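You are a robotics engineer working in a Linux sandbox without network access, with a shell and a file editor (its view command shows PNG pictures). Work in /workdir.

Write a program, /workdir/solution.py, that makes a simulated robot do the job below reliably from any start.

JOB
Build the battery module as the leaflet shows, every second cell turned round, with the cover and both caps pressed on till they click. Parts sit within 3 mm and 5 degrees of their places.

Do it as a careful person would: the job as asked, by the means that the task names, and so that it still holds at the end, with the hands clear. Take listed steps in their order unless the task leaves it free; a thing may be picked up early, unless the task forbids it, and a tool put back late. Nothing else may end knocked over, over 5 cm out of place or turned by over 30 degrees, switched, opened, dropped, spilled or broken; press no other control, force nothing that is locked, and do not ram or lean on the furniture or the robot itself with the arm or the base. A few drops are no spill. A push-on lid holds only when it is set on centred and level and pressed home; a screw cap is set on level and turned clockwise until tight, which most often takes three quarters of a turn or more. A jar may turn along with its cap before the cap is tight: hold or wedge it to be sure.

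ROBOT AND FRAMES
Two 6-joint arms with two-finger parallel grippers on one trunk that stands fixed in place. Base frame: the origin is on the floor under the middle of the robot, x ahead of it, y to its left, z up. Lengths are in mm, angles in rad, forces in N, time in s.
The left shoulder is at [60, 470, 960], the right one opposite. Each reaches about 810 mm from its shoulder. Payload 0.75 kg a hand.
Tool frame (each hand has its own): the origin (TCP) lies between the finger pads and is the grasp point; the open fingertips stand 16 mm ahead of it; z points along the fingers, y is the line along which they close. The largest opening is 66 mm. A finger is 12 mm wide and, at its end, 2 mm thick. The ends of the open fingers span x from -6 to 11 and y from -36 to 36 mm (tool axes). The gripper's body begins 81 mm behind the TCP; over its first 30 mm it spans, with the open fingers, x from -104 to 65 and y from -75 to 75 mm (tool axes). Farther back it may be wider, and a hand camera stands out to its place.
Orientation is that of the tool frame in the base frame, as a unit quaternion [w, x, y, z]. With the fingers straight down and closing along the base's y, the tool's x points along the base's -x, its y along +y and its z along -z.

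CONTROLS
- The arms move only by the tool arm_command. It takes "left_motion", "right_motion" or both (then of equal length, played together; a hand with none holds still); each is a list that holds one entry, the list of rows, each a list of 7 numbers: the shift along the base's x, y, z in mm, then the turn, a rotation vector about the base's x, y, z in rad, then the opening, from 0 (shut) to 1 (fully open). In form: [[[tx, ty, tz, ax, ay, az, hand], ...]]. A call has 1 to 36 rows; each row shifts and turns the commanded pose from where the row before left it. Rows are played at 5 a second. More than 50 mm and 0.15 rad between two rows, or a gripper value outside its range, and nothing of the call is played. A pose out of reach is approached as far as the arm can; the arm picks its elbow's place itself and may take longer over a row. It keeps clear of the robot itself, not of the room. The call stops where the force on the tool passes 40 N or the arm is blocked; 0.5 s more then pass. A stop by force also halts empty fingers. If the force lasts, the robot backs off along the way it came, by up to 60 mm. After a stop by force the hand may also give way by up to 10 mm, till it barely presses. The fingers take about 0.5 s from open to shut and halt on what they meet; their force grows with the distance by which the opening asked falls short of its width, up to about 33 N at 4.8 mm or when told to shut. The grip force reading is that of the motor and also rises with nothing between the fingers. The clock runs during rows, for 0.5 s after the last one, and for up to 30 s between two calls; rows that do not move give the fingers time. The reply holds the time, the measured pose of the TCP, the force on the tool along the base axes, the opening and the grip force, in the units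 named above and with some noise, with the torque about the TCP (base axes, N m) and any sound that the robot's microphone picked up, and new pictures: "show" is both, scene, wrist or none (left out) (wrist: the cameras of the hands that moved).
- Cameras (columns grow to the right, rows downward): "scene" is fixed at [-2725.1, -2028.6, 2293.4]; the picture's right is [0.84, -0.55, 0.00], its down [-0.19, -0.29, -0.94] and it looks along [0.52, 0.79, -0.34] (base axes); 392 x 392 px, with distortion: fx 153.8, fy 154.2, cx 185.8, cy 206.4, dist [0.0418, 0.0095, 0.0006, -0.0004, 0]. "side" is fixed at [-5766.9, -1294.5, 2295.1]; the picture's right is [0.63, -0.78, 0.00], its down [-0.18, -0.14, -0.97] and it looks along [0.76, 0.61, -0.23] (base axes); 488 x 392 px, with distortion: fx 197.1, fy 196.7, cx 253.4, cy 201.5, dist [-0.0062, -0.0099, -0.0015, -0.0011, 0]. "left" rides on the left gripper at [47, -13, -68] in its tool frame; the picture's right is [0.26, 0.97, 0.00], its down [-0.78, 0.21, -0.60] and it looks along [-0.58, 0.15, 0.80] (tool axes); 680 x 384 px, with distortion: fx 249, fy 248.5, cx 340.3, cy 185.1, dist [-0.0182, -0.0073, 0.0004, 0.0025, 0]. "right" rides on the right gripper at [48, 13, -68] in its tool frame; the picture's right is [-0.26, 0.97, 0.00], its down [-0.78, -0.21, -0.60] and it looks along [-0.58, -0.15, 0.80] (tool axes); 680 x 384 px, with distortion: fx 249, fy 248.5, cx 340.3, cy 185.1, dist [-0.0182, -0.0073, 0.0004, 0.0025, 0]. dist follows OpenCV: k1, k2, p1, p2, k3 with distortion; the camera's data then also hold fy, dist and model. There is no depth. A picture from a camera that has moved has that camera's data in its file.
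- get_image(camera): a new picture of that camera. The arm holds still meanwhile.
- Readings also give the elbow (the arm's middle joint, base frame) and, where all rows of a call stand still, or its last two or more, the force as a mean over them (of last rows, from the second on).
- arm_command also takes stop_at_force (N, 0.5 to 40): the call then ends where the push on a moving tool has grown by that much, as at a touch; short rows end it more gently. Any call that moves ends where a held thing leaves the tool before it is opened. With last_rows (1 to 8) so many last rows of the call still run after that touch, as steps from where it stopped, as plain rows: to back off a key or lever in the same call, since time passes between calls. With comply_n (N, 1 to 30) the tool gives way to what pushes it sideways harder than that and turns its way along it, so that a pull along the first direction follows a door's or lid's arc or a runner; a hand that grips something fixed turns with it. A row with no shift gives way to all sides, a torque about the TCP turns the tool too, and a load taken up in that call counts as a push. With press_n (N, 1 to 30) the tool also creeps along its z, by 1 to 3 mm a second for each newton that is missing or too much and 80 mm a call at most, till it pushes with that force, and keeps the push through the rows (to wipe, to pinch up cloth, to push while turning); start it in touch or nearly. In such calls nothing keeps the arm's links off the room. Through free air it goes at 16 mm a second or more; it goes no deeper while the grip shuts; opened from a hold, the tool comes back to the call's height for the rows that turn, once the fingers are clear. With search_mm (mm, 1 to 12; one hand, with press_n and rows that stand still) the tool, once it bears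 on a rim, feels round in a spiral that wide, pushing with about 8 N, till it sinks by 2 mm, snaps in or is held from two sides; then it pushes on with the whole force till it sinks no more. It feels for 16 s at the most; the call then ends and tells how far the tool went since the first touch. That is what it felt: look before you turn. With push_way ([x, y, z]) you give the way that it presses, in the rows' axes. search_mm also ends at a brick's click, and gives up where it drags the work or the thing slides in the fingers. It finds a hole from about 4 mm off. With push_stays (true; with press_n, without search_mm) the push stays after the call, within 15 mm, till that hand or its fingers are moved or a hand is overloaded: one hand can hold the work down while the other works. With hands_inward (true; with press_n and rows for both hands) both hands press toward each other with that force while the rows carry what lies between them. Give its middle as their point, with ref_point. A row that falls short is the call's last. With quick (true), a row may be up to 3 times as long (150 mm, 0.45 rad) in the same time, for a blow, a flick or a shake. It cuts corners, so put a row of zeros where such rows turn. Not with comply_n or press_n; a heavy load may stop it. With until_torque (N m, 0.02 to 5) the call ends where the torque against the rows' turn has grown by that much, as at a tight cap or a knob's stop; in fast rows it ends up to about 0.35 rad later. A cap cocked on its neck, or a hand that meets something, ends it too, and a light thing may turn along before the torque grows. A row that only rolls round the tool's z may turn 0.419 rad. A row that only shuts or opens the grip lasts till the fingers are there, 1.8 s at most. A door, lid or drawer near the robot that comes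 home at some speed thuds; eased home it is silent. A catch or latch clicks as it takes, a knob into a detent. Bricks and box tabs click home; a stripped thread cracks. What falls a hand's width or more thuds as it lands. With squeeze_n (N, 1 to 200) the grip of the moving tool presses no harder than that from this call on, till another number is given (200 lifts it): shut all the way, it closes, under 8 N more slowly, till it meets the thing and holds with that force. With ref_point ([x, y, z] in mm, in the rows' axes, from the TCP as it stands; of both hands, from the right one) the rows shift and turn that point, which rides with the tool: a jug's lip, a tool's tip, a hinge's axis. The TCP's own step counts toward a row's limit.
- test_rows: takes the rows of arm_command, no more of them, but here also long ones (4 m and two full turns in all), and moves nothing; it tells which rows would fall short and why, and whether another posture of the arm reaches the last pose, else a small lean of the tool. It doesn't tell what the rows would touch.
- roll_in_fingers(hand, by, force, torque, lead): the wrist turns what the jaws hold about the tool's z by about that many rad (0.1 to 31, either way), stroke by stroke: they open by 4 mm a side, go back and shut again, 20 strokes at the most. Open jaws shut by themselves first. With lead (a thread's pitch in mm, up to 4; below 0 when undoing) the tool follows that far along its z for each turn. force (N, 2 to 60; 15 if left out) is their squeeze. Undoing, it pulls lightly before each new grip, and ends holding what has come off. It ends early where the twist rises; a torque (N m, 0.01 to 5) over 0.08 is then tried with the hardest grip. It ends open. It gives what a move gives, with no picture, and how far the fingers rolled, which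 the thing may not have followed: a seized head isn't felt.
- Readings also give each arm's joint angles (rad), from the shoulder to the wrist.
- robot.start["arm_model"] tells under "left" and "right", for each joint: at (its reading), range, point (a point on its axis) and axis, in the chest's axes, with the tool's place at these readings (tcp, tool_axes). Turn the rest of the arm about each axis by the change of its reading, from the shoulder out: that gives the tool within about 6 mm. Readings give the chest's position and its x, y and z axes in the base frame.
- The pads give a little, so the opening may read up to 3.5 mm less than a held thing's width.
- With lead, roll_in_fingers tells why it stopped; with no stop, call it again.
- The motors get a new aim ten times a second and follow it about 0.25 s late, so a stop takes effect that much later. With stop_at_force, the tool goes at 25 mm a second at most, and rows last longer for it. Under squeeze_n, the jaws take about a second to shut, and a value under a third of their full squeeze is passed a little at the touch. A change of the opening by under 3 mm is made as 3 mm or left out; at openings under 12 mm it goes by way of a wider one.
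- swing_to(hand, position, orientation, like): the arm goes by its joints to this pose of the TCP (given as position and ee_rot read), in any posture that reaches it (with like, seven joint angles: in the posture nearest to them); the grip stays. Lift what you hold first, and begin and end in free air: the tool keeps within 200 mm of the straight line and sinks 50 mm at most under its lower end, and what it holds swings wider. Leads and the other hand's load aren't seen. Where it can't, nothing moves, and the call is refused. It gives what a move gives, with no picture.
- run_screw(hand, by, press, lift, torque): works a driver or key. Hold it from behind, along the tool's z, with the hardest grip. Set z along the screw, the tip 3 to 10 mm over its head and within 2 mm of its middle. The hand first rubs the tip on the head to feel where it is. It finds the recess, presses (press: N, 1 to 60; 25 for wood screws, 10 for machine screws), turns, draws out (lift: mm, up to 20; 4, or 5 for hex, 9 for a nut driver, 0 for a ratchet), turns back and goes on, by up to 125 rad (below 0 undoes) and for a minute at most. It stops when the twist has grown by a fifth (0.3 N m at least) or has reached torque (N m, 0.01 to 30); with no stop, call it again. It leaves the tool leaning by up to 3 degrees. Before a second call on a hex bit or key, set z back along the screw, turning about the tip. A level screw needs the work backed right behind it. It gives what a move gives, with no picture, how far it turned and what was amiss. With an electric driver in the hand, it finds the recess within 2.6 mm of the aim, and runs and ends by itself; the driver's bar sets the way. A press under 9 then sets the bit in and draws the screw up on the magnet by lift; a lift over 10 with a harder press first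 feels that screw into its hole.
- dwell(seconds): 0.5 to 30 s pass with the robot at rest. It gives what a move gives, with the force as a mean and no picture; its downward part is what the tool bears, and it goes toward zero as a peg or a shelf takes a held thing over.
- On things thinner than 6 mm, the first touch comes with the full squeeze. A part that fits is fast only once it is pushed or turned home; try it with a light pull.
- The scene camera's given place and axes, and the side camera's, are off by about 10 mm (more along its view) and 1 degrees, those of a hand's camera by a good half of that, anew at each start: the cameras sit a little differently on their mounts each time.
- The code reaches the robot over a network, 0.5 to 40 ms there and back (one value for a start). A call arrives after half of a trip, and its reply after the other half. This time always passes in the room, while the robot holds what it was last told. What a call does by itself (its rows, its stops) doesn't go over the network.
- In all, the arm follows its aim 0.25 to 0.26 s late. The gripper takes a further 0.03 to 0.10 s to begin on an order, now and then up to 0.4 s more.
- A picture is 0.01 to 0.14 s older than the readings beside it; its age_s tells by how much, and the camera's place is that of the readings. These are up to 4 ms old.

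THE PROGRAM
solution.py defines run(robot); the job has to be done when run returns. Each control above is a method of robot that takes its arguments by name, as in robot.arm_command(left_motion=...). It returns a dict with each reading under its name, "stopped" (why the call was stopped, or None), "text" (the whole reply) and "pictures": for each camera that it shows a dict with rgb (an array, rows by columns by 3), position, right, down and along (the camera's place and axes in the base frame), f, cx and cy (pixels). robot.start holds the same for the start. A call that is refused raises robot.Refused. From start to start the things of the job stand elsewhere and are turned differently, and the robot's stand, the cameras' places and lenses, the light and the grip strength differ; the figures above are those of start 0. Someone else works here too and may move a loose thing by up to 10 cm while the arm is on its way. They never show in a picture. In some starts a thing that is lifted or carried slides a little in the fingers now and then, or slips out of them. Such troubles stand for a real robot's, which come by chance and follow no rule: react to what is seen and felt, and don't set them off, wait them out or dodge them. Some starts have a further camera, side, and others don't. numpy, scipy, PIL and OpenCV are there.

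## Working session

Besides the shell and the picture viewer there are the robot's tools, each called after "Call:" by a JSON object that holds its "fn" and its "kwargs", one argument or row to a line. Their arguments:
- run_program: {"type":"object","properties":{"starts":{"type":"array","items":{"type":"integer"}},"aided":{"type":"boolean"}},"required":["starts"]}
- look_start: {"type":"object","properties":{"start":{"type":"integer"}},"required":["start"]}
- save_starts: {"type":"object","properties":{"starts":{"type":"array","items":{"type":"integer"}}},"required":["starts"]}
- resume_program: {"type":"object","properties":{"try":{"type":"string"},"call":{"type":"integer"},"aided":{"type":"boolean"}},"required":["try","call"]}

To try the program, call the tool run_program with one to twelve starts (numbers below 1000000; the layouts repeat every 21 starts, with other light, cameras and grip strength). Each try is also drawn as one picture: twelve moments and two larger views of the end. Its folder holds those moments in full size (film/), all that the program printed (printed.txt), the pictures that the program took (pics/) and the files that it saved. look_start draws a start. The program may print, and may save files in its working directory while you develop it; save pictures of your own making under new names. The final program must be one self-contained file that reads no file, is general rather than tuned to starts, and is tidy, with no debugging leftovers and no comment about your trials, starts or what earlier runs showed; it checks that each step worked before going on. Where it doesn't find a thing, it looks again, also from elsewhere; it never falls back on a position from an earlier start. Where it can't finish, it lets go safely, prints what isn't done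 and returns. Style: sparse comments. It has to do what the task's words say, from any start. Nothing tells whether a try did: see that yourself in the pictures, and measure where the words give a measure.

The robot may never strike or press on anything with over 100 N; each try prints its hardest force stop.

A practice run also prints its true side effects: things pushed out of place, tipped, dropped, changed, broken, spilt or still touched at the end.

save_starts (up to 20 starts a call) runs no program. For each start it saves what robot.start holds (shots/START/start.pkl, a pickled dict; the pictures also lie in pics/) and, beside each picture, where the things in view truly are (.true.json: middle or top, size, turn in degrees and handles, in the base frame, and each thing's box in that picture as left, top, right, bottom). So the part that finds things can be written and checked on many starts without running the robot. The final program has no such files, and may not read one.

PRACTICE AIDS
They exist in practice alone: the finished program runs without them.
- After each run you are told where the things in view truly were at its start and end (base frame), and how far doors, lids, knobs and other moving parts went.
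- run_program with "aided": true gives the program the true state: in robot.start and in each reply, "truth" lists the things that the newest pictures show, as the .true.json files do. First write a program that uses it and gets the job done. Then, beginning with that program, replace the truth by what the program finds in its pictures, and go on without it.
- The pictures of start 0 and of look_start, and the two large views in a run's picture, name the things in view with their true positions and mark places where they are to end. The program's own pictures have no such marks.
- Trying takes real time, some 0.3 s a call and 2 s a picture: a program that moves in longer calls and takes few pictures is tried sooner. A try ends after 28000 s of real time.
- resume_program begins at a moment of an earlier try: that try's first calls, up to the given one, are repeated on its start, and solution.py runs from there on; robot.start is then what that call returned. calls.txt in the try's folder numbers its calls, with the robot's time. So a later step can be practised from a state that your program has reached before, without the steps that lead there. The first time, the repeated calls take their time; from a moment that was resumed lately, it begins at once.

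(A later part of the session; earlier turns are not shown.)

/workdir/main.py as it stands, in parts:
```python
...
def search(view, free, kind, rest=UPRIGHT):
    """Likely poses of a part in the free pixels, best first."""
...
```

```bash
cd /workdir; ls runs/044_start2019 | head -20; grep -n "" runs/044_start2019/log.txt | awk -F: '1' | grep -n "black cap" | head; python3 - <<'E'
import re
for r in ['044_start2019','044_start2026']:
    L=open(f'/workdir/runs/{r}/log.txt').read().split('\n')
    i=[k for k,l in enumerate(L) if 'pick black cap' in l][0]
    j=[k for k,l in enumerate(L) if 'pick red cap' in l][0]
    print(r)
    print('\n'.join(l[:200] for l in L[i:j] if not re.search(r'lean|observe|measure',l))[:7000])
E
```

```text
calls.txt
ck
film
film.png
log.txt
ov
pics
printed.txt
solution.py
trace.pkl
217:217:413 == black cap t=1194 cpu=120 310MB
218:218:413 pick black cap left (527.2 357.1 739.9) cost 2.1 0 8 True tilt 50 24 over 0.0 q2 1.10 
224:224:424 == black cap t=1228 cpu=123 310MB
225:225:424 place black cap (525.1 -56.9 867.2) cost 0.8 0 True over 0.0 q2 1.01
247:247:473 TROUBLE the black cap does not go in
248:248:474 == black cap t=1323 cpu=129 310MB
249:249:474 place black cap (525.1 -56.5 867.2) cost 0.7 0 True over 0.0 q2 1.07
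257:257:487 == black cap t=1354 cpu=131 310MB
044_start2019
413 pick black cap left (527.2 357.1 739.9) cost 2.1 0 8 True tilt 50 24 over 0.0 q2 1.10 
422 at pick [0.8 0.4 -1.1 | -0.1 -0.2 0.1]
423 width 22.70 [0.2 0.6 -0.8 | -0.1 -0.2 -0.0]
424 slip? 0.67 0.87
424 slip? 0.87 0.94
424 grip 0.94 76 [2.1 0.4 -0.2 | 0.3 -1.3 0.0] 22.70
424 == black cap t=1228 cpu=123 310MB
424 place black cap (525.1 -56.9 867.2) cost 0.8 0 True over 0.0 q2 1.01
426 == above t=1242 cpu=123 310MB
426 grip 0.84 90 [-0.5 -0.1 0.2 | -0.1 1.1 -0.0] 22.70
430 gate 6 (0.0 0.0) True [1.0 -0.1 3.1 | 0.2 -0.2 -0.4] [1.1 0.3 -1.3 | 0.1 -0.0 -0.0]
431 grip 0.66 70 [-0.2 -0.0 -0.0 | -0.1 0.4 0.0] 22.70
435 gate 6 (-0.5 0.0) True [0.2 0.7 2.6 | 0.0 0.2 0.0] [1.0 0.3 -1.4 | 0.0 0.3 0.1]
436 grip 0.74 81 [-0.2 -0.0 -0.0 | -0.1 0.5 -0.0] 22.70
441 gate 6 (-1.0 -1.0) True [-0.7 -0.7 3.5 | 0.2 0.3 -0.0] [0.5 -0.3 0.8 | 0.1 0.4 0.3]
442 slip? 0.71 0.93
442 grip 0.93 80 [1.4 0.2 -0.6 | -0.0 0.2 0.6] 22.70
450 gate 6 (1.5 -1.0) True [1.9 -0.5 3.6 | -0.2 0.2 0.2] [2.2 0.4 -1.9 | -0.3 0.4 0.3]
451 grip 0.82 79 [-0.3 -0.0 0.3 | -0.0 0.4 0.0] 22.70
454 gate 6 (-1.0 1.5) True [-1.1 1.5 3.7 | -0.1 0.2 -0.2] [-0.6 1.8 -0.3 | -0.3 0.2 0.2]
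455 slip? 0.58 0.77
455 slip? 0.77 0.81
455 grip 0.81 69 [-0.4 0.0 -0.4 | 0.0 1.7 0.5] 22.70
458 gate 6 (1.0 2.0) True [1.0 1.4 1.9 | -0.3 -0.0 0.1] [1.6 0.7 -1.5 | -0.3 0.0 -0.0]
459 grip 0.75 84 [-0.2 0.0 0.1 | -0.0 0.3 0.0] 22.70
467 gate 6 (0.0 -2.0) True [1.0 -1.6 3.5 | -0.1 -0.4 0.3] [0.7 -1.7 -0.1 | -0.3 -0.1 0.4]
468 grip 0.69 75 [-0.0 -0.0 0.0 | -0.0 -0.1 0.0] 22.70
472 gate 6 (-2.0 -0.5) True [-1.9 -0.2 2.9 | 0.1 0.4 -0.4] [-1.1 0.0 -0.3 | -0.0 0.3 -0.1]
473 grip 0.70 72 [-0.0 -0.0 0.0 | -0.0 0.0 -0.0] 22.70
473 TROUBLE the black cap does not go in
474 == black cap t=1323 cpu=129 310MB
474 place black cap (525.1 -56.5 867.2) cost 0.7 0 True over 0.0 q2 1.07
475 == above t=1331 cpu=129 310MB
475 grip 0.78 92 [-0.1 0.0 0.1 | 0.0 0.1 -0.0] 22.70
480 gate 6 (0.0 0.0) True [-0.1 0.0 2.7 | 0.4 0.2 -0.2] [-0.0 0.2 0.0 | 0.5 0.3 -0.4]
481 grip 0.77 92 [-0.2 0.0 0.0 | -0.0 0.2 0.0] 22.70
483 gate 6 (0.5 0.0) True [1.1 0.3 3.0 | 0.2 0.3 -0.1] [1.9 0.7 -5.0 | 0.6 0.6 -0.3]
483 end [1.4 0.7 0.0 | 0.6 0.6 -0.3] (0.1 -0.2 0.2)
487 placed 0.75 1.92 0.01 1.24 true (1.0 0.5 0.8)
487 == black cap t=1354 cpu=131 310MB
493 touch right 30.00 [1.6 0.8 1.6 | -0.2 0.4 -0.0]
497   # arm_command heard: snap
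501 inspect 0.80 0.41 0.00 0.32 true (0.0 0.5 -0.2)
501 == red cap t=1394 cpu=133 310MB
044_start2026
419 pick black cap left (520.6 392.4 740.0) cost 2.0 0 8 True tilt 50 24 over 0.0 q2 1.55 
427 at pick [1.1 -0.5 0.1 | -0.1 -0.2 -0.3]
428 width 22.40 [1.2 -0.5 0.1 | -0.1 -0.3 -0.3]
429 grip 1.00 101 [0.3 0.1 0.3 | 0.3 -0.2 0.0] 22.40
429 == black cap t=1389 cpu=127 335MB
429 place black cap (572.7 -3.9 866.9) cost 0.7 0 True over 0.0 q2 1.02
431 == above t=1399 cpu=127 335MB
431 slip? 0.63 0.83
431 grip 0.83 52 [3.9 1.0 -3.1 | -0.4 8.6 -0.5] 22.40
436 gate 6 (0.0 0.0) True [0.5 -0.2 3.9 | 0.2 0.4 -0.1] [0.3 0.0 -1.2 | -0.1 0.7 0.3]
437 grip 0.73 56 [0.0 -0.0 0.1 | -0.0 -0.1 -0.0] 22.40
440 gate 6 (0.0 0.5) True [0.7 0.4 3.0 | 0.0 0.3 0.3] [1.6 0.2 0.1 | 0.2 0.5 -0.1]
441 grip 0.75 60 [0.1 -0.1 0.0 | -0.0 -0.2 -0.0] 22.40
444 gate 6 (-1.0 0.5) True [-0.6 0.9 4.1 | 0.2 0.1 0.0] [-0.9 0.6 -1.3 | -0.1 0.5 -0.0]
445 grip 0.77 60 [0.1 -0.1 0.0 | -0.0 -0.1 -0.0] 22.40
447 gate 6 (1.0 -1.0) True [1.9 -1.0 3.5 | 0.3 -0.0 -0.1] [1.3 -0.5 -1.2 | -0.3 0.5 0.4]
448 grip 0.85 62 [0.1 -0.0 0.1 | -0.0 -0.1 -0.0] 22.40
453 gate 6 (-1.0 -1.5) True [-0.7 -1.1 1.9 | 0.1 0.6 -0.0] [-0.6 -1.0 -1.4 | -0.2 0.8 0.1]
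454 grip 0.75 63 [-0.0 0.0 -0.1 | 0.0 -0.0 -0.0] 22.40
458 gate 6 (0.5 2.0) True [0.7 2.5 1.9 | -0.2 0.5 0.3] [1.7 2.3 -1.1 | -0.2 0.5 0.4]
459 grip 0.74 58 [-0.1 0.1 0.0 | 0.0 0.0 0.0] 22.40
462 gate 6 (2.0 1.0) True [2.1 1.8 2.6 | -0.1 0.2 0.3] [2.7 1.2 -1.4 | -0.2 0.3 0.2]
463 grip 0.88 59 [-0.0 0.1 0.1 | 0.0 -0.0 0.0] 22.40
467 gate 6 (-2.0 1.0) True [-1.0 0.9 4.1 | 0.2 -0.2 -0.1] [-0.9 0.8 -1.0 | -0.1 0.3 -0.0]
468 grip 0.83 60 [-0.1 0.0 0.1 | -0.0 0.1 0.0] 22.40
468 TROUBLE the black cap does not go in
469 == black cap t=1472 cpu=130 335MB
470 grip 0.79 57 [-0.1 -0.0 -0.0 | -0.0 0.1 -0.0] 22.40
474 gate 6 (0.0 0.0) True [-0.3 -0.1 3.7 | 0.2 0.2 -0.2] [-0.6 0.4 -1.2 | -0.1 0.6 0.1]
475 grip 0.79 58 [-0.1 -0.1 0.0 | -0.0 0.1 -0.0] 22.40
481 gate 6 (0.5 0.5) True [0.8 0.4 3.1 | -0.5 0.0 0.3] [0.9 0.2 -1.0 | -0.7 0.3 0.3]
482 grip 0.75 62 [-0.0 -0.1 0.0 | -0.0 -0.0 -0.0] 22.40
485 gate 6 (-0.5 1.0) True [0.3 1.2 4.2 | -0.2 -0.4 -0.0] [0.9 0.4 -0.7 | -0.4 -0.3 -0.1]
486 grip 0.81 60 [-0.1 -0.1 0.0 | -0.0 0.0 -0.0] 22.40
489 gate 6 (1.0 -1.5) True [0.7 -1.9 2.8 | -0.2 -0.0 0.0] [0.7 -0.9 -1.3 | -0.5 0.3 0.5]
490 grip 0.80 61 [0.0 -0.1 0.0 | -0.0 -0.1 -0.0] 22.40
493 gate 6 (-1.5 0.5) True [-0.7 0.4 4.5 | -0.3 -0.5 0.0] [-0.4 0.2 -1.0 | -0.7 -0.3 0.2]
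494 grip 0.84 65 [-0.0 0.0 0.0 | 0.0 -0.0 0.0] 22.40
498 gate 6 (2.0 0.5) True [2.7 0.6 4.1 | -0.2 0.0 0.3] [3.1 0.2 -1.8 | -0.5 0.3 0.7]
499 grip 0.84 78 [-0.1 0.1 -0.0 | 0.0 0.0 0.0] 22.40
501 gate 6 (-1.0 2.0) True [-0.8 2.3 2.1 | -0.3 0.1 0.2] [-0.5 1.8 -1.0 | -0.2 0.4 0.1]
502 grip 0.79 69 [-0.1 -0.0 0.0 | 0.0 0.0 -0.0] 22.40
505 gate 6 (-2.0 -1.5) True [-1.8 -1.0 3.2 | -0.1 -0.2 0.1] [-2.5 -1.3 -0.9 | -0.2 0.3 0.2]
506 grip 0.82 65 [-0.0 -0.1 0.1 | 0.0 -0.0 -0.0] 22.40
506 TROUBLE the black cap does not go in
507 == black cap t=1537 cpu=131 335MB
507 place black cap (420.0 75.0 740.0) cost 5.0 0 False over 0.0 q2 1.33
510 == above t=1554 cpu=132 335MB
510 grip 0.81 78 [-0.1 0.0 0.0 | -0.0 0.0 -0.0] 22.40
512 set down [421.0 74.7 739.0 | -0.0 -0.3 22.3]
514 == black cap t=1562 cpu=133 335MB
514 pick black cap right (421.0 74.7 740.0) cost 1.8 0 8 True tilt 45 24 over 0.0 q2 1.13 
519 moved
519 == black cap t=1580 cpu=136 335MB
521 hunt black cap (420.0 75.0) True
521 pick black cap right (417.0 71.8 740.0) cost 1.8 0 8 True tilt 45 24 over 0.0 q2 1.17 
525 moved
525 == black cap t=1606 cpu=140 335MB
527 hunt black cap (415.0 70.0) True
527 pick black cap right (417.1 71.9 740.0) cost 1.8 0 8 True tilt 45 24 over 0.0 q2 1.17 
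530 moved
530 == black cap t=1627 cpu=144 335MB
532 hunt black cap (415.0 70.0) True
532 pick black cap right (417.0 71.9 740.0) cost 1.8 0 8 True tilt 45 24 over 0.0 q2 1.17 
538 at pick [0.3 0.8 0.2 | 0.0 -0.0 -0.1]
539 width 22.40 [0.2 0.6 0.7 | -0.0 -0.1 -0.0]
540 grip 0.99 80 [0.4 0.0 0.7 | 0.2 -0.2 -0.0] 22.40
540 == black cap t=1660 cpu=149 335MB
540 place black cap (572.8 -3.8 867.1) cost 0.7 0 True over 0.0 q2 0.99
542 == above t=1670 cpu=149 335MB
542 grip 1.00 82 [-0.0 0.0 -0.0 | 0.0 0.1 -0.0] 22.40
544 gate 6 (0.0 0.0) True [0.9 0.7 3.8 | -0.0 -0.1 0.2] [0.0 -0.2 -4.6 | -0.2 0.7 0.1]
544 end [0.0 -0.3 0.0 | -0.2 0.7 0.1] (-4.6 -4.2 0.0)
548 placed 0.74 1.24 0.01 1.24 true (1.0 0.5 0.8)
548 == black cap t=1682 cpu=151 335MB
552 touch right 45.00 [-0.1 -0.2 3.9 | -0.2 0.4 -0.3]
556   # arm_command heard: snap
561 inspect 0.80 0.43 0.00 0.42 true (1.0 0.5 -0.2)
561 == red cap t=1715 cpu=152 335MB
```

```bash
cd /workdir/dev; cat gt.py | head -50; cat ovs.py; cat zoom.py | head -40; ls ../runs/044_start2026/ov | tail -50 | tr '\n' ' '
```

```text
"""held part: estimate against truth at each grip snapshot. gt.py run [kind]"""
import sys;sys.path.insert(0,'/workdir/dev')
from data import *
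for f in sorted(glob.glob(f'/workdir/runs/{sys.argv[1]}/ov/*_grip.pkl')):
    d=pickle.load(open(f,'rb'));k=d['items'][0][0];T=d['pose']@d['items'][0][1]
    if len(sys.argv)>2 and k!=sys.argv[2]: continue
    mid=apply(T,SHAPES[k].middle);c=[t for t in d['truth'] if KIND.get(t['name'])==k]
    if not c: print(f[-13:-9],k,'not in truth');continue
    m=min(c,key=lambda t:norm(t['centre']-mid));R=T[:3,:3]
    print(f[-13:-9],k,'est-true',(mid-m['centre']).round(1),'est lean',np.degrees([-R[1,2],R[0,2]]).round(1),'true tilt',m.get('tilt'),'z',round(mid[2]))
import sys;sys.path.insert(0,'/workdir/dev')
from data import *
tiles=[]
for spec in sys.argv[1:]:
    run,n=spec.split(':');f=sorted(glob.glob(f'/workdir/runs/*{run}/ov/{int(n.split("_")[0]):04d}_{n.split("_")[1] if "_" in n else ""}*.jpg'))[-1]
    im=np.array(Image.open(f));im=im[:,im.shape[1]//2:];im=np.ascontiguousarray(im[:,100:580]);im=cv2.resize(im,(340,272),interpolation=cv2.INTER_AREA);cv2.putText(im,spec[-9:],(3,12),0,.45,(255,255,255),1);tiles.append(im)
tiles+=[tiles[0]*0]*(-len(tiles)%3)
Image.fromarray(np.vstack([np.hstack(tiles[i:i+3]) for i in range(0,len(tiles),3)])).save('/tmp/m.png')
"""zoom.py KIND radius RUN:n_tag ...  -> /tmp/m.png : raw and overlay crops round the part of that kind nearest to the camera"""
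import sys;sys.path.insert(0,'/workdir/dev')
from data import *
def load(spec):
    run,n=spec.split(':');f=sorted(glob.glob(f'/workdir/runs/*{run}/ov/{int(n.split("_")[0]):04d}_{n.split("_")[1] if "_" in n else ""}*.pkl'))[-1]
    d=pickle.load(open(f,'rb'));v=View(d['picture']);v.pose=d['pose'];v.free=np.unpackbits(d['free'])[:v.free.size].reshape(v.free.shape)>0
    return v,[(k,T) for k,T in d['items']],d
if __name__=='__main__':
    tiles=[];kind=sys.argv[1];S=int(os.environ.get('S',160))
    for spec in sys.argv[3:]:
        v,items,d=load(spec);c=[T for k,T in items if k and kind in k and T[2,3]>0]
        k=[k for k in SHAPES if kind in k][0]
        P=min((apply(T,SHAPES[k].middle) for T in c),key=lambda P:norm(P)*(1+norm(P[:2])/P[2])) if c else np.array([0,0,200.])
        r=int(float(sys.argv[2])*v.focal[0]/P[2]);u=v.pixel(P).astype(int);row=[]
        for im,sc in ((np.uint8(np.clip(255*(v.image/255.)**(0.55 if 'black' in kind else 1),0,255)),1),(overlay(v,[(SHAPES[k],T) for k,T in items if k],2)[::-1,::-1],2)):
            R=r*sc;im=np.pad(im,((R,R),(R,R),(0,0)))[u[1]*sc:u[1]*sc+2*R,u[0]*sc:u[0]*sc+2*R][::-1,::-1]
            row.append(cv2.resize(np.ascontiguousarray(im),(S,S),interpolation=cv2.INTER_CUBIC))
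        im=np.ascontiguousarray(np.vstack(row));cv2.putText(im,spec[-12:],(3,12),0,.4,(255,255,255),1);tiles.append(im)
    n=min(len(tiles),1000//S);tiles+=[tiles[0]*0]*(-len(tiles)%n)
    Image.fromarray(np.vstack([np.hstack(tiles[i:i+n]) for i in range(0,len(tiles),n)])).save('/tmp/m.png')
0499_grip.jpg 0499_grip.pkl 0502_grip.jpg 0502_grip.pkl 0506_grip.jpg 0506_grip.pkl 0510_grip.jpg 0510_grip.pkl 0519_see.jpg 0519_see.pkl 0521_see.jpg 0521_see.pkl 0525_see.jpg 0525_see.pkl 0527_see.jpg 0527_see.pkl 0530_see.jpg 0530_see.pkl 0532_see.jpg 0532_see.pkl 0535_see.jpg 0535_see.pkl 0540_grip.jpg 0540_grip.pkl 0542_grip.jpg 0542_grip.pkl 0542_see.jpg 0542_see.pkl 0548_see.jpg 0548_see.pkl 0561_see.jpg 0561_see.pkl 0567_see.jpg 0567_see.pkl 0572_grip.jpg 0572_grip.pkl 0573_grip.jpg 0573_grip.pkl 0581_see.jpg 0581_see.pkl 0586_grip.jpg 0586_grip.pkl 0587_grip.jpg 0587_grip.pkl 0587_see.jpg 0587_see.pkl 0593_see.jpg 0593_see.pkl 0607_see.jpg 0607_see.pkl 
```

```bash
cd /workdir; cat src/c_vision.py
```

```text
# ---------------------------------------------------------------- pictures

GREEN, BLUE, RED, ORANGE, YELLOW, DARK, GREY, WHITE = range(8)
SUITS = np.zeros((len(PAINTS), 8))
for paints, hues in (("mat", {GREEN: 1}), ("blue", {BLUE: 1}), ("red", {RED: 1}), ("yellow", {YELLOW: 1}),
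                     ("wood orange copper", {ORANGE: 1}), ("black ring hole", {DARK: 1, GREY: 0.4}),
                     ("white", {WHITE: 1, GREY: 0.5}), ("vent steel case floor", {GREY: 1, WHITE: 0.7, DARK: 0.6}),
                     ("cover handle", {GREY: 1, DARK: 0.9}), ("pit", dict.fromkeys(range(8), 0.8))):
    SUITS[np.ix_([PAINTS.index(paint) for paint in paints.split()], list(hues))] = list(hues.values())


def classify(image, free):
    hue, saturation, value = cv2.split(cv2.cvtColor(image / 255, cv2.COLOR_RGB2HSV))
    tinted = saturation * value > 0.055
    mat = tinted & (hue > 120) & (hue < 178) & (saturation > 0.28)
    level = np.median(value[mat & free]) if (mat & free).sum() > 1500 else 0.53
    strong = tinted & (saturation > np.where(value > 0.85, 0.28, 0.4))
    return np.uint8(np.select(
        [mat, strong & (hue > 190) & (hue < 240), strong & ((hue < 13) | (hue > 335)), strong & (hue < 39),
         strong & (hue < 72), value < 0.58 * level, value < min(1.35 * level, 0.88)], range(7), WHITE))


def sample(image, u):
    u = u.astype(np.float32)
    return cv2.remap(image, u[..., 0], u[..., 1], cv2.INTER_LINEAR, borderMode=cv2.BORDER_REPLICATE)


def detail(image, mask, blur):
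    """What is left of an image when its local mean within the mask is taken off."""
    total, count = (cv2.GaussianBlur(np.float32(a), (0, 0), blur) for a in (image * mask, mask))
    return image - total / np.maximum(count, 1e-3)


class Lens:
    def __init__(self, fx, fy, cx, cy, width, height):
        self.focal, self.centre, self.size = np.array([fx, fy]), np.array([cx, cy]), np.array([width, height])

    def pixel(self, P):
        return self.focal * P[..., :2] / np.maximum(P[..., 2:], 5) + self.centre

    def ray(self, u):
        return np.concatenate([(u - self.centre) / self.focal, np.ones(u.shape[:-1] + (1,))], -1)

    def shift(self, P, n):
        """Pixels that the points P move along n for a small shift and turn in the camera frame."""
        a = n * self.focal / P[:, 2:]
        a = np.c_[a, -(a * P[:, :2]).sum(1) / P[:, 2]]
        return np.c_[a, np.cross(P, a)]

    def window(self, shape, T, pad):
        P = apply(T, shape.vertices)
        u = self.pixel(P)
        low = np.clip(np.floor(u.min(0)) - pad, 0, self.size).astype(int)
        high = np.clip(np.ceil(u.max(0)) + pad, 0, self.size).astype(int)
        return (low, high) if (high - low).min() > 12 and P[:, 2].max() > 20 else None

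    def outside_fingers(self, mount, width):
        covered = np.zeros(self.size[::-1], np.uint8)
        blade = np.vstack([FINGER.reshape(-1, 3), (20, 5, -40)])
        for s, P in itertools.product((1, -1), (blade, KNUCKLE)):
            u = self.pixel(apply(inv(mount), (P + (0, width / 2, 0)) * (1, s, 1)))
            cv2.fillConvexPoly(covered, cv2.convexHull(np.rint(u).astype(np.int32)), 1)
        return cv2.dilate(covered, np.ones((5, 5), np.uint8)) == 0

    def draw(self, items, low, high, fine=2):
        """Draws (shape, pose in the camera frame) pairs: inverse depth, a face per pixel, and the faces."""
        us, vs = (np.float32(a - 0.5 + (np.arange((b - a) * fine) + 0.5) / fine) for a, b in zip(low, high))
        depth, index = np.zeros((len(vs), len(us)), np.float32), np.zeros((len(vs), len(us)), np.int16)
        faces = [(-1, 0, 0.0, 0.0, 0.0)]
        for owner, (shape, T) in enumerate(items):
            V, N = apply(T, shape.vertices), shape.normals @ T[:3, :3].T
            U = self.pixel(V)
            if (U.max(0) < low).any() or (U.min(0) > high).any():
                continue
            offset = (N * V[shape.cuts[:-1]]).sum(1)
            for i in np.flatnonzero(offset < -1e-3):
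                P, u = V[shape.cuts[i]:shape.cuts[i + 1]], U[shape.cuts[i]:shape.cuts[i + 1]]
                if P[:, 2].min() < 8:
                    u = self.pixel(cut_near(P, 8))
                    if len(u) < 3:
                        continue
                (a0, b0), (a1, b1) = u.min(0), u.max(0)
                (a0, a1), (b0, b1) = us.searchsorted((a0, a1)), vs.searchsorted((b0, b1))
                if a0 >= a1 or b0 >= b1:
                    continue
                X, Y, e = us[a0:a1], vs[b0:b1, None], np.concatenate([u[1:], u[:1]]) - u
                cross = u[:, 0] + (Y - u[:, 1]) * (e[:, 0] / np.where(e[:, 1] == 0, 1, e[:, 1]))
                left = np.where(e[:, 1] > 1e-9, cross, -np.inf).max(1, keepdims=True)
                right = np.where(e[:, 1] < -1e-9, cross, np.inf).min(1, keepdims=True)
                n = N[i] / offset[i]
                z = (np.float32((X - self.centre[0]) * n[0] / self.focal[0])
                     + np.float32((Y - self.centre[1]) * n[1] / self.focal[1] + n[2]))
                front = (X >= left) & (X < right) & (z > depth[b0:b1, a0:a1])
                np.copyto(depth[b0:b1, a0:a1], z, where=front)
                index[b0:b1, a0:a1][front] = len(faces)
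                faces.append((owner, shape.paints[i], *N[i]))
        return depth, index, np.array(faces)


def cut_near(P, near):
    kept = []
    for a, b in zip(P, np.roll(P, -1, 0)):
        if a[2] >= near:
            kept.append(a)
        if (a[2] >= near) != (b[2] >= near):
            kept.append(a + (b - a) * (near - a[2]) / (b[2] - a[2]))
    return np.reshape(kept, (-1, 3))


class View(Lens):
    """A hand camera's picture with the distortion taken out."""

    def __init__(self, picture):
        super().__init__(picture["f"], picture["fy"], picture["cx"], picture["cy"], *picture["rgb"].shape[1::-1])
        K = np.array([[self.focal[0], 0, self.centre[0]], [0, self.focal[1], self.centre[1]], [0, 0, 1]])
        x, y = cv2.initUndistortRectifyMap(K, np.array(picture["dist"], float), None, K, self.size.tolist(), cv2.CV_32FC1)
        self.image = cv2.remap(np.float32(picture["rgb"]), x, y, cv2.INTER_CUBIC, borderMode=cv2.BORDER_REPLICATE)
        self.image = np.clip(self.image, 0, 255)
        self.free = (x > 1) & (x < self.size[0] - 2) & (y > 1) & (y < self.size[1] - 2)
        U, _, V = np.linalg.svd(np.array([picture["right"], picture["down"], picture["along"]]).T)
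        self.read = frame(picture["position"], U @ V)
        self.smooth = {blur: cv2.GaussianBlur(self.image, (0, 0), blur) for blur in (0.6, 1.1)}
        self.hues, self.pose, self.measured = classify(self.smooth[0.6], self.free), None, {}

    def agreement(self, items):
        """Shares of the first item: in plain view, coloured as drawn, and showing the bare mat."""
        shape, T = items[0]
        window = self.window(shape, T, 0)
        if window is None:
            return 0.0, 0.0, 0.0
        low, high = window
        _, index, faces = self.draw(items, low, high, 1)
        area = np.s_[low[1]:high[1], low[0]:high[0]]
        own = (faces[index, 0] == 0) & self.free[area]
        if own.sum() < 40:
            return 0.0, 0.0, 0.0
        whole = cv2.contourArea(cv2.convexHull(np.float32(self.pixel(apply(T, shape.vertices)))))
        hues, core = self.hues[area][own], cv2.erode(np.uint8(own), np.ones((5, 5), np.uint8))[own]
        bare = core @ (1.0 * (hues == GREEN)) / (core.sum() + 30.0)
        return own.sum() / min(whole, max(own.sum(), 15000)), SUITS[faces[index[own], 1].astype(int), hues].mean(), bare

    def favour(self, items):
        """By how many pixels the first item suits the picture better as it is than turned round."""
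        (shape, T), suits = items[0], []
        low, high = self.window(shape, T, 6)
        area = np.s_[low[1]:high[1], low[0]:high[0]]
        for pose in (T, T @ HALF_TURN):
            _, index, faces = self.draw([(shape, pose)] + items[1:], low, high, 1)
            suits.append(SUITS[faces[index, 1].astype(int), self.hues[area]] * (faces[index, 0] == 0))
        return (suits[0] - suits[1])[self.free[area]].sum()

    def unlikeness(self, items, low, high):
        """How badly the first item's outline, shading and hollows explain this window of the picture."""
        (shape, T), area = items[0], np.s_[low[1]:high[1], low[0]:high[0]]
        depth, index, faces = self.draw(items, low, high)
        own, normals, z = faces[index, 0] == 0, faces[index, 2:], 1 / np.maximum(depth, 1e-3)
        hollow = np.clip(detail(z, own, 5 * self.focal[0] / T[2, 3]), 0, 2)
        layers = np.dstack([own, normals, np.maximum(normals @ self.pose[2, :3], 0), hollow]) * own[..., None]
        layers = cv2.GaussianBlur(cv2.resize(np.float32(layers), (high - low).tolist(), interpolation=cv2.INTER_AREA), (0, 0), 0.8)
        free = self.free[area] & (cv2.dilate(np.uint8(faces[index[::2, ::2], 0] > 0), np.ones((3, 3))) == 0)
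        coloured, core = SUITS[shape.paints[0], self.hues[area]] > 0.3, free & (layers[..., 0] > 0.99)
        if core.sum() < 30:
            return 3.0
        shown = detail(np.log(self.smooth[0.6][area][..., 0] + 5), core, 2.5)[core]
        drawn = np.transpose([detail(layer, core, 2.5)[core] for layer in cv2.split(layers)[1:]])
        left = shown - drawn @ np.linalg.lstsq(drawn, shown, rcond=1e-3)[0]
        return left.var() / (shown.var() + 1e-9) + (np.abs(layers[..., 0] - coloured) > 0.75)[free].sum() / (coloured[free].sum() + 1)

    def misfit(self, T, others):
        """How many pixels speak against a separator at this pose."""
        _, index, faces = self.draw([(SHAPES["separator"], T)] + others, (0, 0), self.size, 1)
        shown, drawn = np.uint8(self.hues == YELLOW), np.uint8(faces[index, 1] == PAINTS.index("yellow"))
        own, near = (faces[index, 0] == 0) & self.free, np.ones((7, 7), np.uint8)
        return (own > cv2.dilate(shown, near)).sum() + (shown > cv2.dilate(drawn, near)).sum()

    def stray(self, T, others):
        """The area, in square mm, of the yellow that shows over a seated separator and should not."""
        region = np.zeros(self.free.shape, np.uint8)
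        cv2.fillConvexPoly(region, cv2.convexHull(np.int32(self.pixel(apply(T, corners(-65, 65, -2, 2, 70, 125))))), 1)
        _, index, faces = self.draw([(SHAPES["separator"], T)] + others, (0, 0), self.size, 1)
        drawn = cv2.dilate(np.uint8(faces[index, 1] == PAINTS.index("yellow")), np.ones((5, 5), np.uint8))
        return ((self.hues == YELLOW) & self.free & (region > drawn)).sum() * (norm(apply(T, 85 * UP)) / self.focal[0]) ** 2

    def edges(self, items, reach):
        """Points on the drawn edges of the first item, and shifts along their normals that suit the picture."""
        window = self.window(*items[0], 12)
        if window is None:
            return None
        low, high = window
        depth, index, faces = self.draw(items, low, high)
        area, paints = np.s_[low[1]:high[1], low[0]:high[0]], faces[:, 1].astype(int)
        shade = 0.72 + 0.28 * np.clip(faces[:, 2:] @ self.pose[2, :3], -0.5, 1)
        face = index[::2, ::2]
        pure = cv2.morphologyEx(face, cv2.MORPH_GRADIENT, np.ones((3, 3))) == 0
        pure &= self.free[area] & (SUITS[paints[face], self.hues[area]] > 0.45)
        colours = 3 * np.c_[np.array(list(PAINT.values()))[paints] * shade[:, None], np.ones(len(faces))]
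        np.add.at(colours, face[pure], np.c_[self.image[area][pure], np.ones(pure.sum())])
        colours = np.float32(colours / colours[:, 3:] - (0, 0, 0, 1))
        colours[0] = 0, 0, 0, 1
        drawn = cv2.resize(colours.take(index, 0), (high - low).tolist(), interpolation=cv2.INTER_AREA)
        beside = cv2.erode(np.float32((drawn[..., 3] > 0.99) & self.free[area]), np.ones((min(reach, 12) + 3,) * 2))[..., None]
        ground = cv2.blur(np.dstack([self.image[area] * beside, beside]), (25, 25)) + 0.01 * np.float32([*PAINT["mat"], 1])
        drawn = drawn[..., :3] + drawn[..., 3:] * ground[..., :3] / ground[..., 3:]
        blur, step = (0.6, 0.5) if reach < 8 else (1.1, 1.0)
        drawn = cv2.GaussianBlur(drawn, (0, 0), blur + 0.4)
        gx, gy = (cv2.Sobel(drawn, cv2.CV_32F, *d, scale=1 / 8) for d in ((1, 0), (0, 1)))
        xx, yy, xy = (cv2.blur((a * b).sum(2), (3, 3)) for a, b in ((gx, gx), (gy, gy), (gx, gy)))
        g = np.sqrt((gx * gx + gy * gy).sum(2)) * (np.hypot(xx - yy, 2 * xy) > 0.8 * (xx + yy))
        g *= cv2.erode(np.uint8(self.free[area]), np.ones((7, 7), np.uint8))
        g[:4] = g[-4:] = g[:, :4] = g[:, -4:] = 0
        y, x = np.nonzero(g > 5)
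        angle = np.arctan2(2 * xy[y, x], xx[y, x] - yy[y, x]) / 2
        n = np.c_[np.cos(angle), np.sin(angle)]
        dx, dy = np.rint(n).astype(int).T
        keep = (g[y, x] >= g[y + dy, x + dx]) & (g[y, x] > g[y - dy, x - dx])
        keep &= np.where(np.abs(n[:, 0]) > np.abs(n[:, 1]), y, x) % (2 if (high - low).prod() < 1e4 else 3) == 0
        u = np.c_[x, y].astype(float)
        a, b = (tuple(np.rint(2 * u + 0.5 + s * 2.2 * n).astype(int).T[::-1]) for s in (1, -1))
        keep &= faces[np.where(depth[a] > depth[b], index[a], index[b]), 0] == 0
        if keep.sum() < 6:
            return None
        z = np.maximum(depth[a], depth[b])
        z = np.where(np.abs(depth[a] - depth[b]) < 0.02 * z, (depth[a] + depth[b]) / 2, z)
        u, n, z = u[keep], n[keep], z[keep]

        def slopes(image, at, count):
            along = at[:, None] + (np.arange(-count, count + 2) - 0.5)[:, None] * step * n[:, None]
            return np.diff(sum(sample(image, along + k * n[:, None, ::-1] * (1, -1)) for k in (-1, 0, 1)) / 3, axis=1)

        span = int(reach / step)
        A = slopes(drawn, u, 5)
        B = np.lib.stride_tricks.sliding_window_view(slopes(self.smooth[blur], u + low, 5 + span), 11, axis=1)
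        aa, bb = (A * A).sum((1, 2))[:, None], np.einsum("nsck,nsck->ns", B, B)
        c = np.einsum("nkc,nsck->ns", A, B) / np.sqrt(aa * (bb + 0.06 * aa + 8 * step))
        before, mid, after = c[:, :-2], c[:, 1:-1], c[:, 2:]
        quality = np.where((mid > before) & (mid >= after) & (mid > 0.45), mid, 0)
        fraction = np.clip(0.5 * (before - after) / np.minimum(before - 2 * mid + after, -1e-6), -0.5, 0.5)
        top = np.argsort(-quality, axis=1)[:, :4]
        shifts = np.take_along_axis((np.arange(1 - span, span) + fraction) * step, top, 1)
        weight = np.clip(np.sqrt(aa[:, 0] / step) / 25, 0.2, 1)
        return self.shift(self.ray(u + low) / z[:, None], n), shifts, np.take_along_axis(quality, top, 1), weight

    def fit(self, shape, expected, spread, others, reaches, start=None):
        """Fits a pose (camera frame) to the edges; spread is the covariance of the expected one, in its own frame."""
        prior, T = np.linalg.inv(spread), expected if start is None else start
        for reach in reaches:
            found = self.edges([(shape, T)] + others, reach)
            if found is None:
                return None
            J, shifts, quality, weight = found
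            J, pull, x = J @ adjoint(T), prior @ log(inv(T) @ expected), np.zeros(6)
            for sigma in np.geomspace(0.7 * reach, max(0.6, reach / 8), 8):
                p = quality ** 2 * np.exp(-((shifts - (J @ x)[:, None]) / sigma) ** 2 / 2)
                total = p.sum(1)
                w = weight * total / (total + 0.15) * quality.max(1) / max(sigma, 1) ** 2
                H, g = J.T @ (J * w[:, None]), J.T @ (w * (p * shifts).sum(1) / np.maximum(total, 1e-12))
                x = np.linalg.solve(H + prior, g + pull)
            T = T @ exp(x)
        hits = ((np.abs(shifts - (J @ x)[:, None]) < 1.2) & (quality > 0.6)).any(1)
        return Fit(T, H, g - H @ x, np.average(hits, weights=weight), hits.sum())

    def find_mount(self, mount, width):
        """Where the camera sits on the hand, from the outline of the open fingers, and how well that fits."""
        P, D = [], []
        for s in (1, -1):
            for (a, b), t in zip(FINGER, (np.linspace(0.04, 0.7, 16), np.linspace(0.25, 0.75, 5), np.linspace(0.3, 0.95, 16))):
                P.append((a + (b - a) * t[:, None] + (0, width / 2, 0)) * (1, s, 1))
                D.append(np.tile((b - a) * (s, 1, s) * 1e-3, (len(t), 1)))
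        P, D, bright = np.vstack(P), np.vstack(D), self.smooth[0.6].max(2)

        def outline(x):
            T = inv(mount @ exp(x))
            u = self.pixel(apply(T, P))
            t = self.pixel(apply(T, P + D)) - u
            return apply(T, P), u, t[:, ::-1] * (1, -1) / norm(t)[:, None]

        C, u, n = outline(np.zeros(6))
        grid = np.mgrid[-13:14, -13:14, -22:23:2].reshape(3, -1).T
        score = []
        for part in np.array_split(grid, 16):
            U = self.pixel(C - part[:, None])
            score.append(np.clip(np.log((sample(bright, U + 3 * n) + 10) / (sample(bright, U - 3 * n) + 10)), -0.1, 0.6).mean(1))
        x = np.r_[grid[np.concatenate(score).argmax()], 0.0, 0.0, 0.0]
        prior = np.diag(np.array([4, 4, 6, 0.009, 0.009, 0.009]) ** -2.0)
        for reach in (8, 5, 3, 3, 3):
            C, u, n = outline(x)
            s = np.arange(-reach, reach + 0.1, 0.5)
            d = np.diff(sample(bright, u[:, None] + s[:, None] * n[:, None]), axis=1)
            k = d[:, 1:-1].argmax(1) + 1
            before, mid, after = (d[np.arange(len(k)), k + i] for i in (-1, 0, 1))
            r = s[k] + 0.25 + 0.5 * np.clip(0.5 * (before - after) / np.minimum(before - 2 * mid + after, -1e-6), -0.5, 0.5)
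            J, dx = -self.shift(C, n), np.zeros(6)
            seen = (mid > 4) & (u[:, 0] > 3) & (u < self.size - 4).all(1)
            for sigma in (reach / 2, reach / 4, 0.5):
                w = 4 * seen / (1 + ((r - J @ dx) / sigma) ** 2)
                dx = np.linalg.solve(J.T @ (J * w[:, None]) + prior, J.T @ (w * r) - prior @ x)
            x += dx
        return mount @ exp(x), ((np.abs(r - J @ dx) < 0.8) & seen).mean()


Fit = namedtuple("Fit", "pose information gradient match hits")
```

```bash
cd /workdir/dev; python3 gt.py 044_start2019 "black cap"; python3 gt.py 044_start2026 "black cap"; S=200 python3 zoom.py "black cap" 28 044_start2019:424_grip 044_start2019:426_grip 044_start2019:442_grip 044_start2026:429_grip 044_start2026:431_grip
```

```text
0424 black cap est-true [ 2.9 -2.7 -0.3] est lean [1.3 0.2] true tilt 0 z 793
0426 black cap est-true [ 1.2 -6.7  0.6] est lean [1.  0.7] true tilt 2 z 904
0431 black cap est-true [ 1.6 -7.6 -0.2] est lean [ 0.2 -0.2] true tilt 0 z 890
0436 black cap est-true [ 1.  -7.3  0. ] est lean [0.6 0.4] true tilt 0 z 891
0442 black cap est-true [ 2.  -8.1 -1. ] est lean [0.3 0.1] true tilt 0 z 892
0451 black cap est-true [ 1.8 -8.  -0.3] est lean [0.6 1. ] true tilt 0 z 887
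0455 black cap est-true [ 1.9 -8.9 -0.3] est lean [1.6 1.4] true tilt 0 z 886
0459 black cap est-true [ 1.8 -8.1 -0.8] est lean [-0.1  0.5] true tilt 2 z 890
0468 black cap est-true [ 1.1 -8.3 -0.4] est lean [-0.4  0.2] true tilt 3 z 890
0473 black cap est-true [ 1.3 -7.8 -0.9] est lean [0.2 0. ] true tilt 2 z 892
0475 black cap est-true [ 2.2 -7.2 -0.6] est lean [0.6 0.6] true tilt 2 z 899
0481 black cap est-true [ 2.  -6.6 -0.4] est lean [0.6 0.1] true tilt 2 z 893
0429 black cap est-true [ 0.6 -3.1 -0.2] est lean [-0.2 -0.5] true tilt 1 z 792
0431 black cap est-true [ 2.1 -7.7 -3.1] est lean [7.1 4.3] true tilt 0 z 901
0437 black cap est-true [ 1.8 -8.2 -2.2] est lean [-0.1  0.1] true tilt 8 z 891
0441 black cap est-true [ 2.9 -8.5 -1.7] est lean [-0.1 -0.3] true tilt 8 z 889
0445 black cap est-true [ 2.7 -8.2 -2.3] est lean [-0.1 -0. ] true tilt 8 z 891
0448 black cap est-true [ 2.2 -8.5 -2.2] est lean [-0.4  0. ] true tilt 8 z 892
0454 black cap est-true [ 2.  -8.8 -1.6] est lean [0.3 0.2] true tilt 7 z 888
0459 black cap est-true [ 2.8 -8.2 -1.7] est lean [-0.1 -0.4] true tilt 8 z 893
0463 black cap est-true [ 2.5 -8.6 -2.1] est lean [-0.4 -0.4] true tilt 8 z 892
0468 black cap est-true [ 2.7 -8.3 -1.8] est lean [-0.5 -0.4] true tilt 7 z 892
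0470 black cap est-true [ 2.2 -8.  -2. ] est lean [-0.7 -0.3] true tilt 8 z 893
0475 black cap est-true [ 2.1 -8.2 -1.7] est lean [-0.3  0.3] true tilt 7 z 889
0482 black cap est-true [ 2.  -8.1 -1.7] est lean [-0.7  0.4] true tilt 7 z 890
0486 black cap est-true [ 1.8 -7.8 -1.7] est lean [-0.9 -0.2] true tilt 8 z 889
0490 black cap est-true [ 1.6 -7.7 -1.8] est lean [-0.6  0.3] true tilt 7 z 889
0494 black cap est-true [ 1.9 -8.4 -1.5] est lean [-1.3 -0.1] true tilt 8 z 891
0499 black cap est-true [ 1.9 -7.5 -2. ] est lean [-0.5  0.4] true tilt 7 z 889
0502 black cap est-true [ 1.8 -7.9 -2.1] est lean [-0.1 -0.1] true tilt 6 z 890
0506 black cap est-true [ 1.8 -8.  -1.6] est lean [-0.5 -0.1] true tilt 7 z 890
0510 black cap est-true [ 3.2  1.4 -1.6] est lean [-0.  -0.1] true tilt 6 z 766
0540 black cap est-true [-2.2 -2.1 -0. ] est lean [0.2 0.2] true tilt 0 z 791
0542 black cap est-true [-1.3 -2.6 -0.4] est lean [-0.  -0.5] true tilt 0 z 905
```

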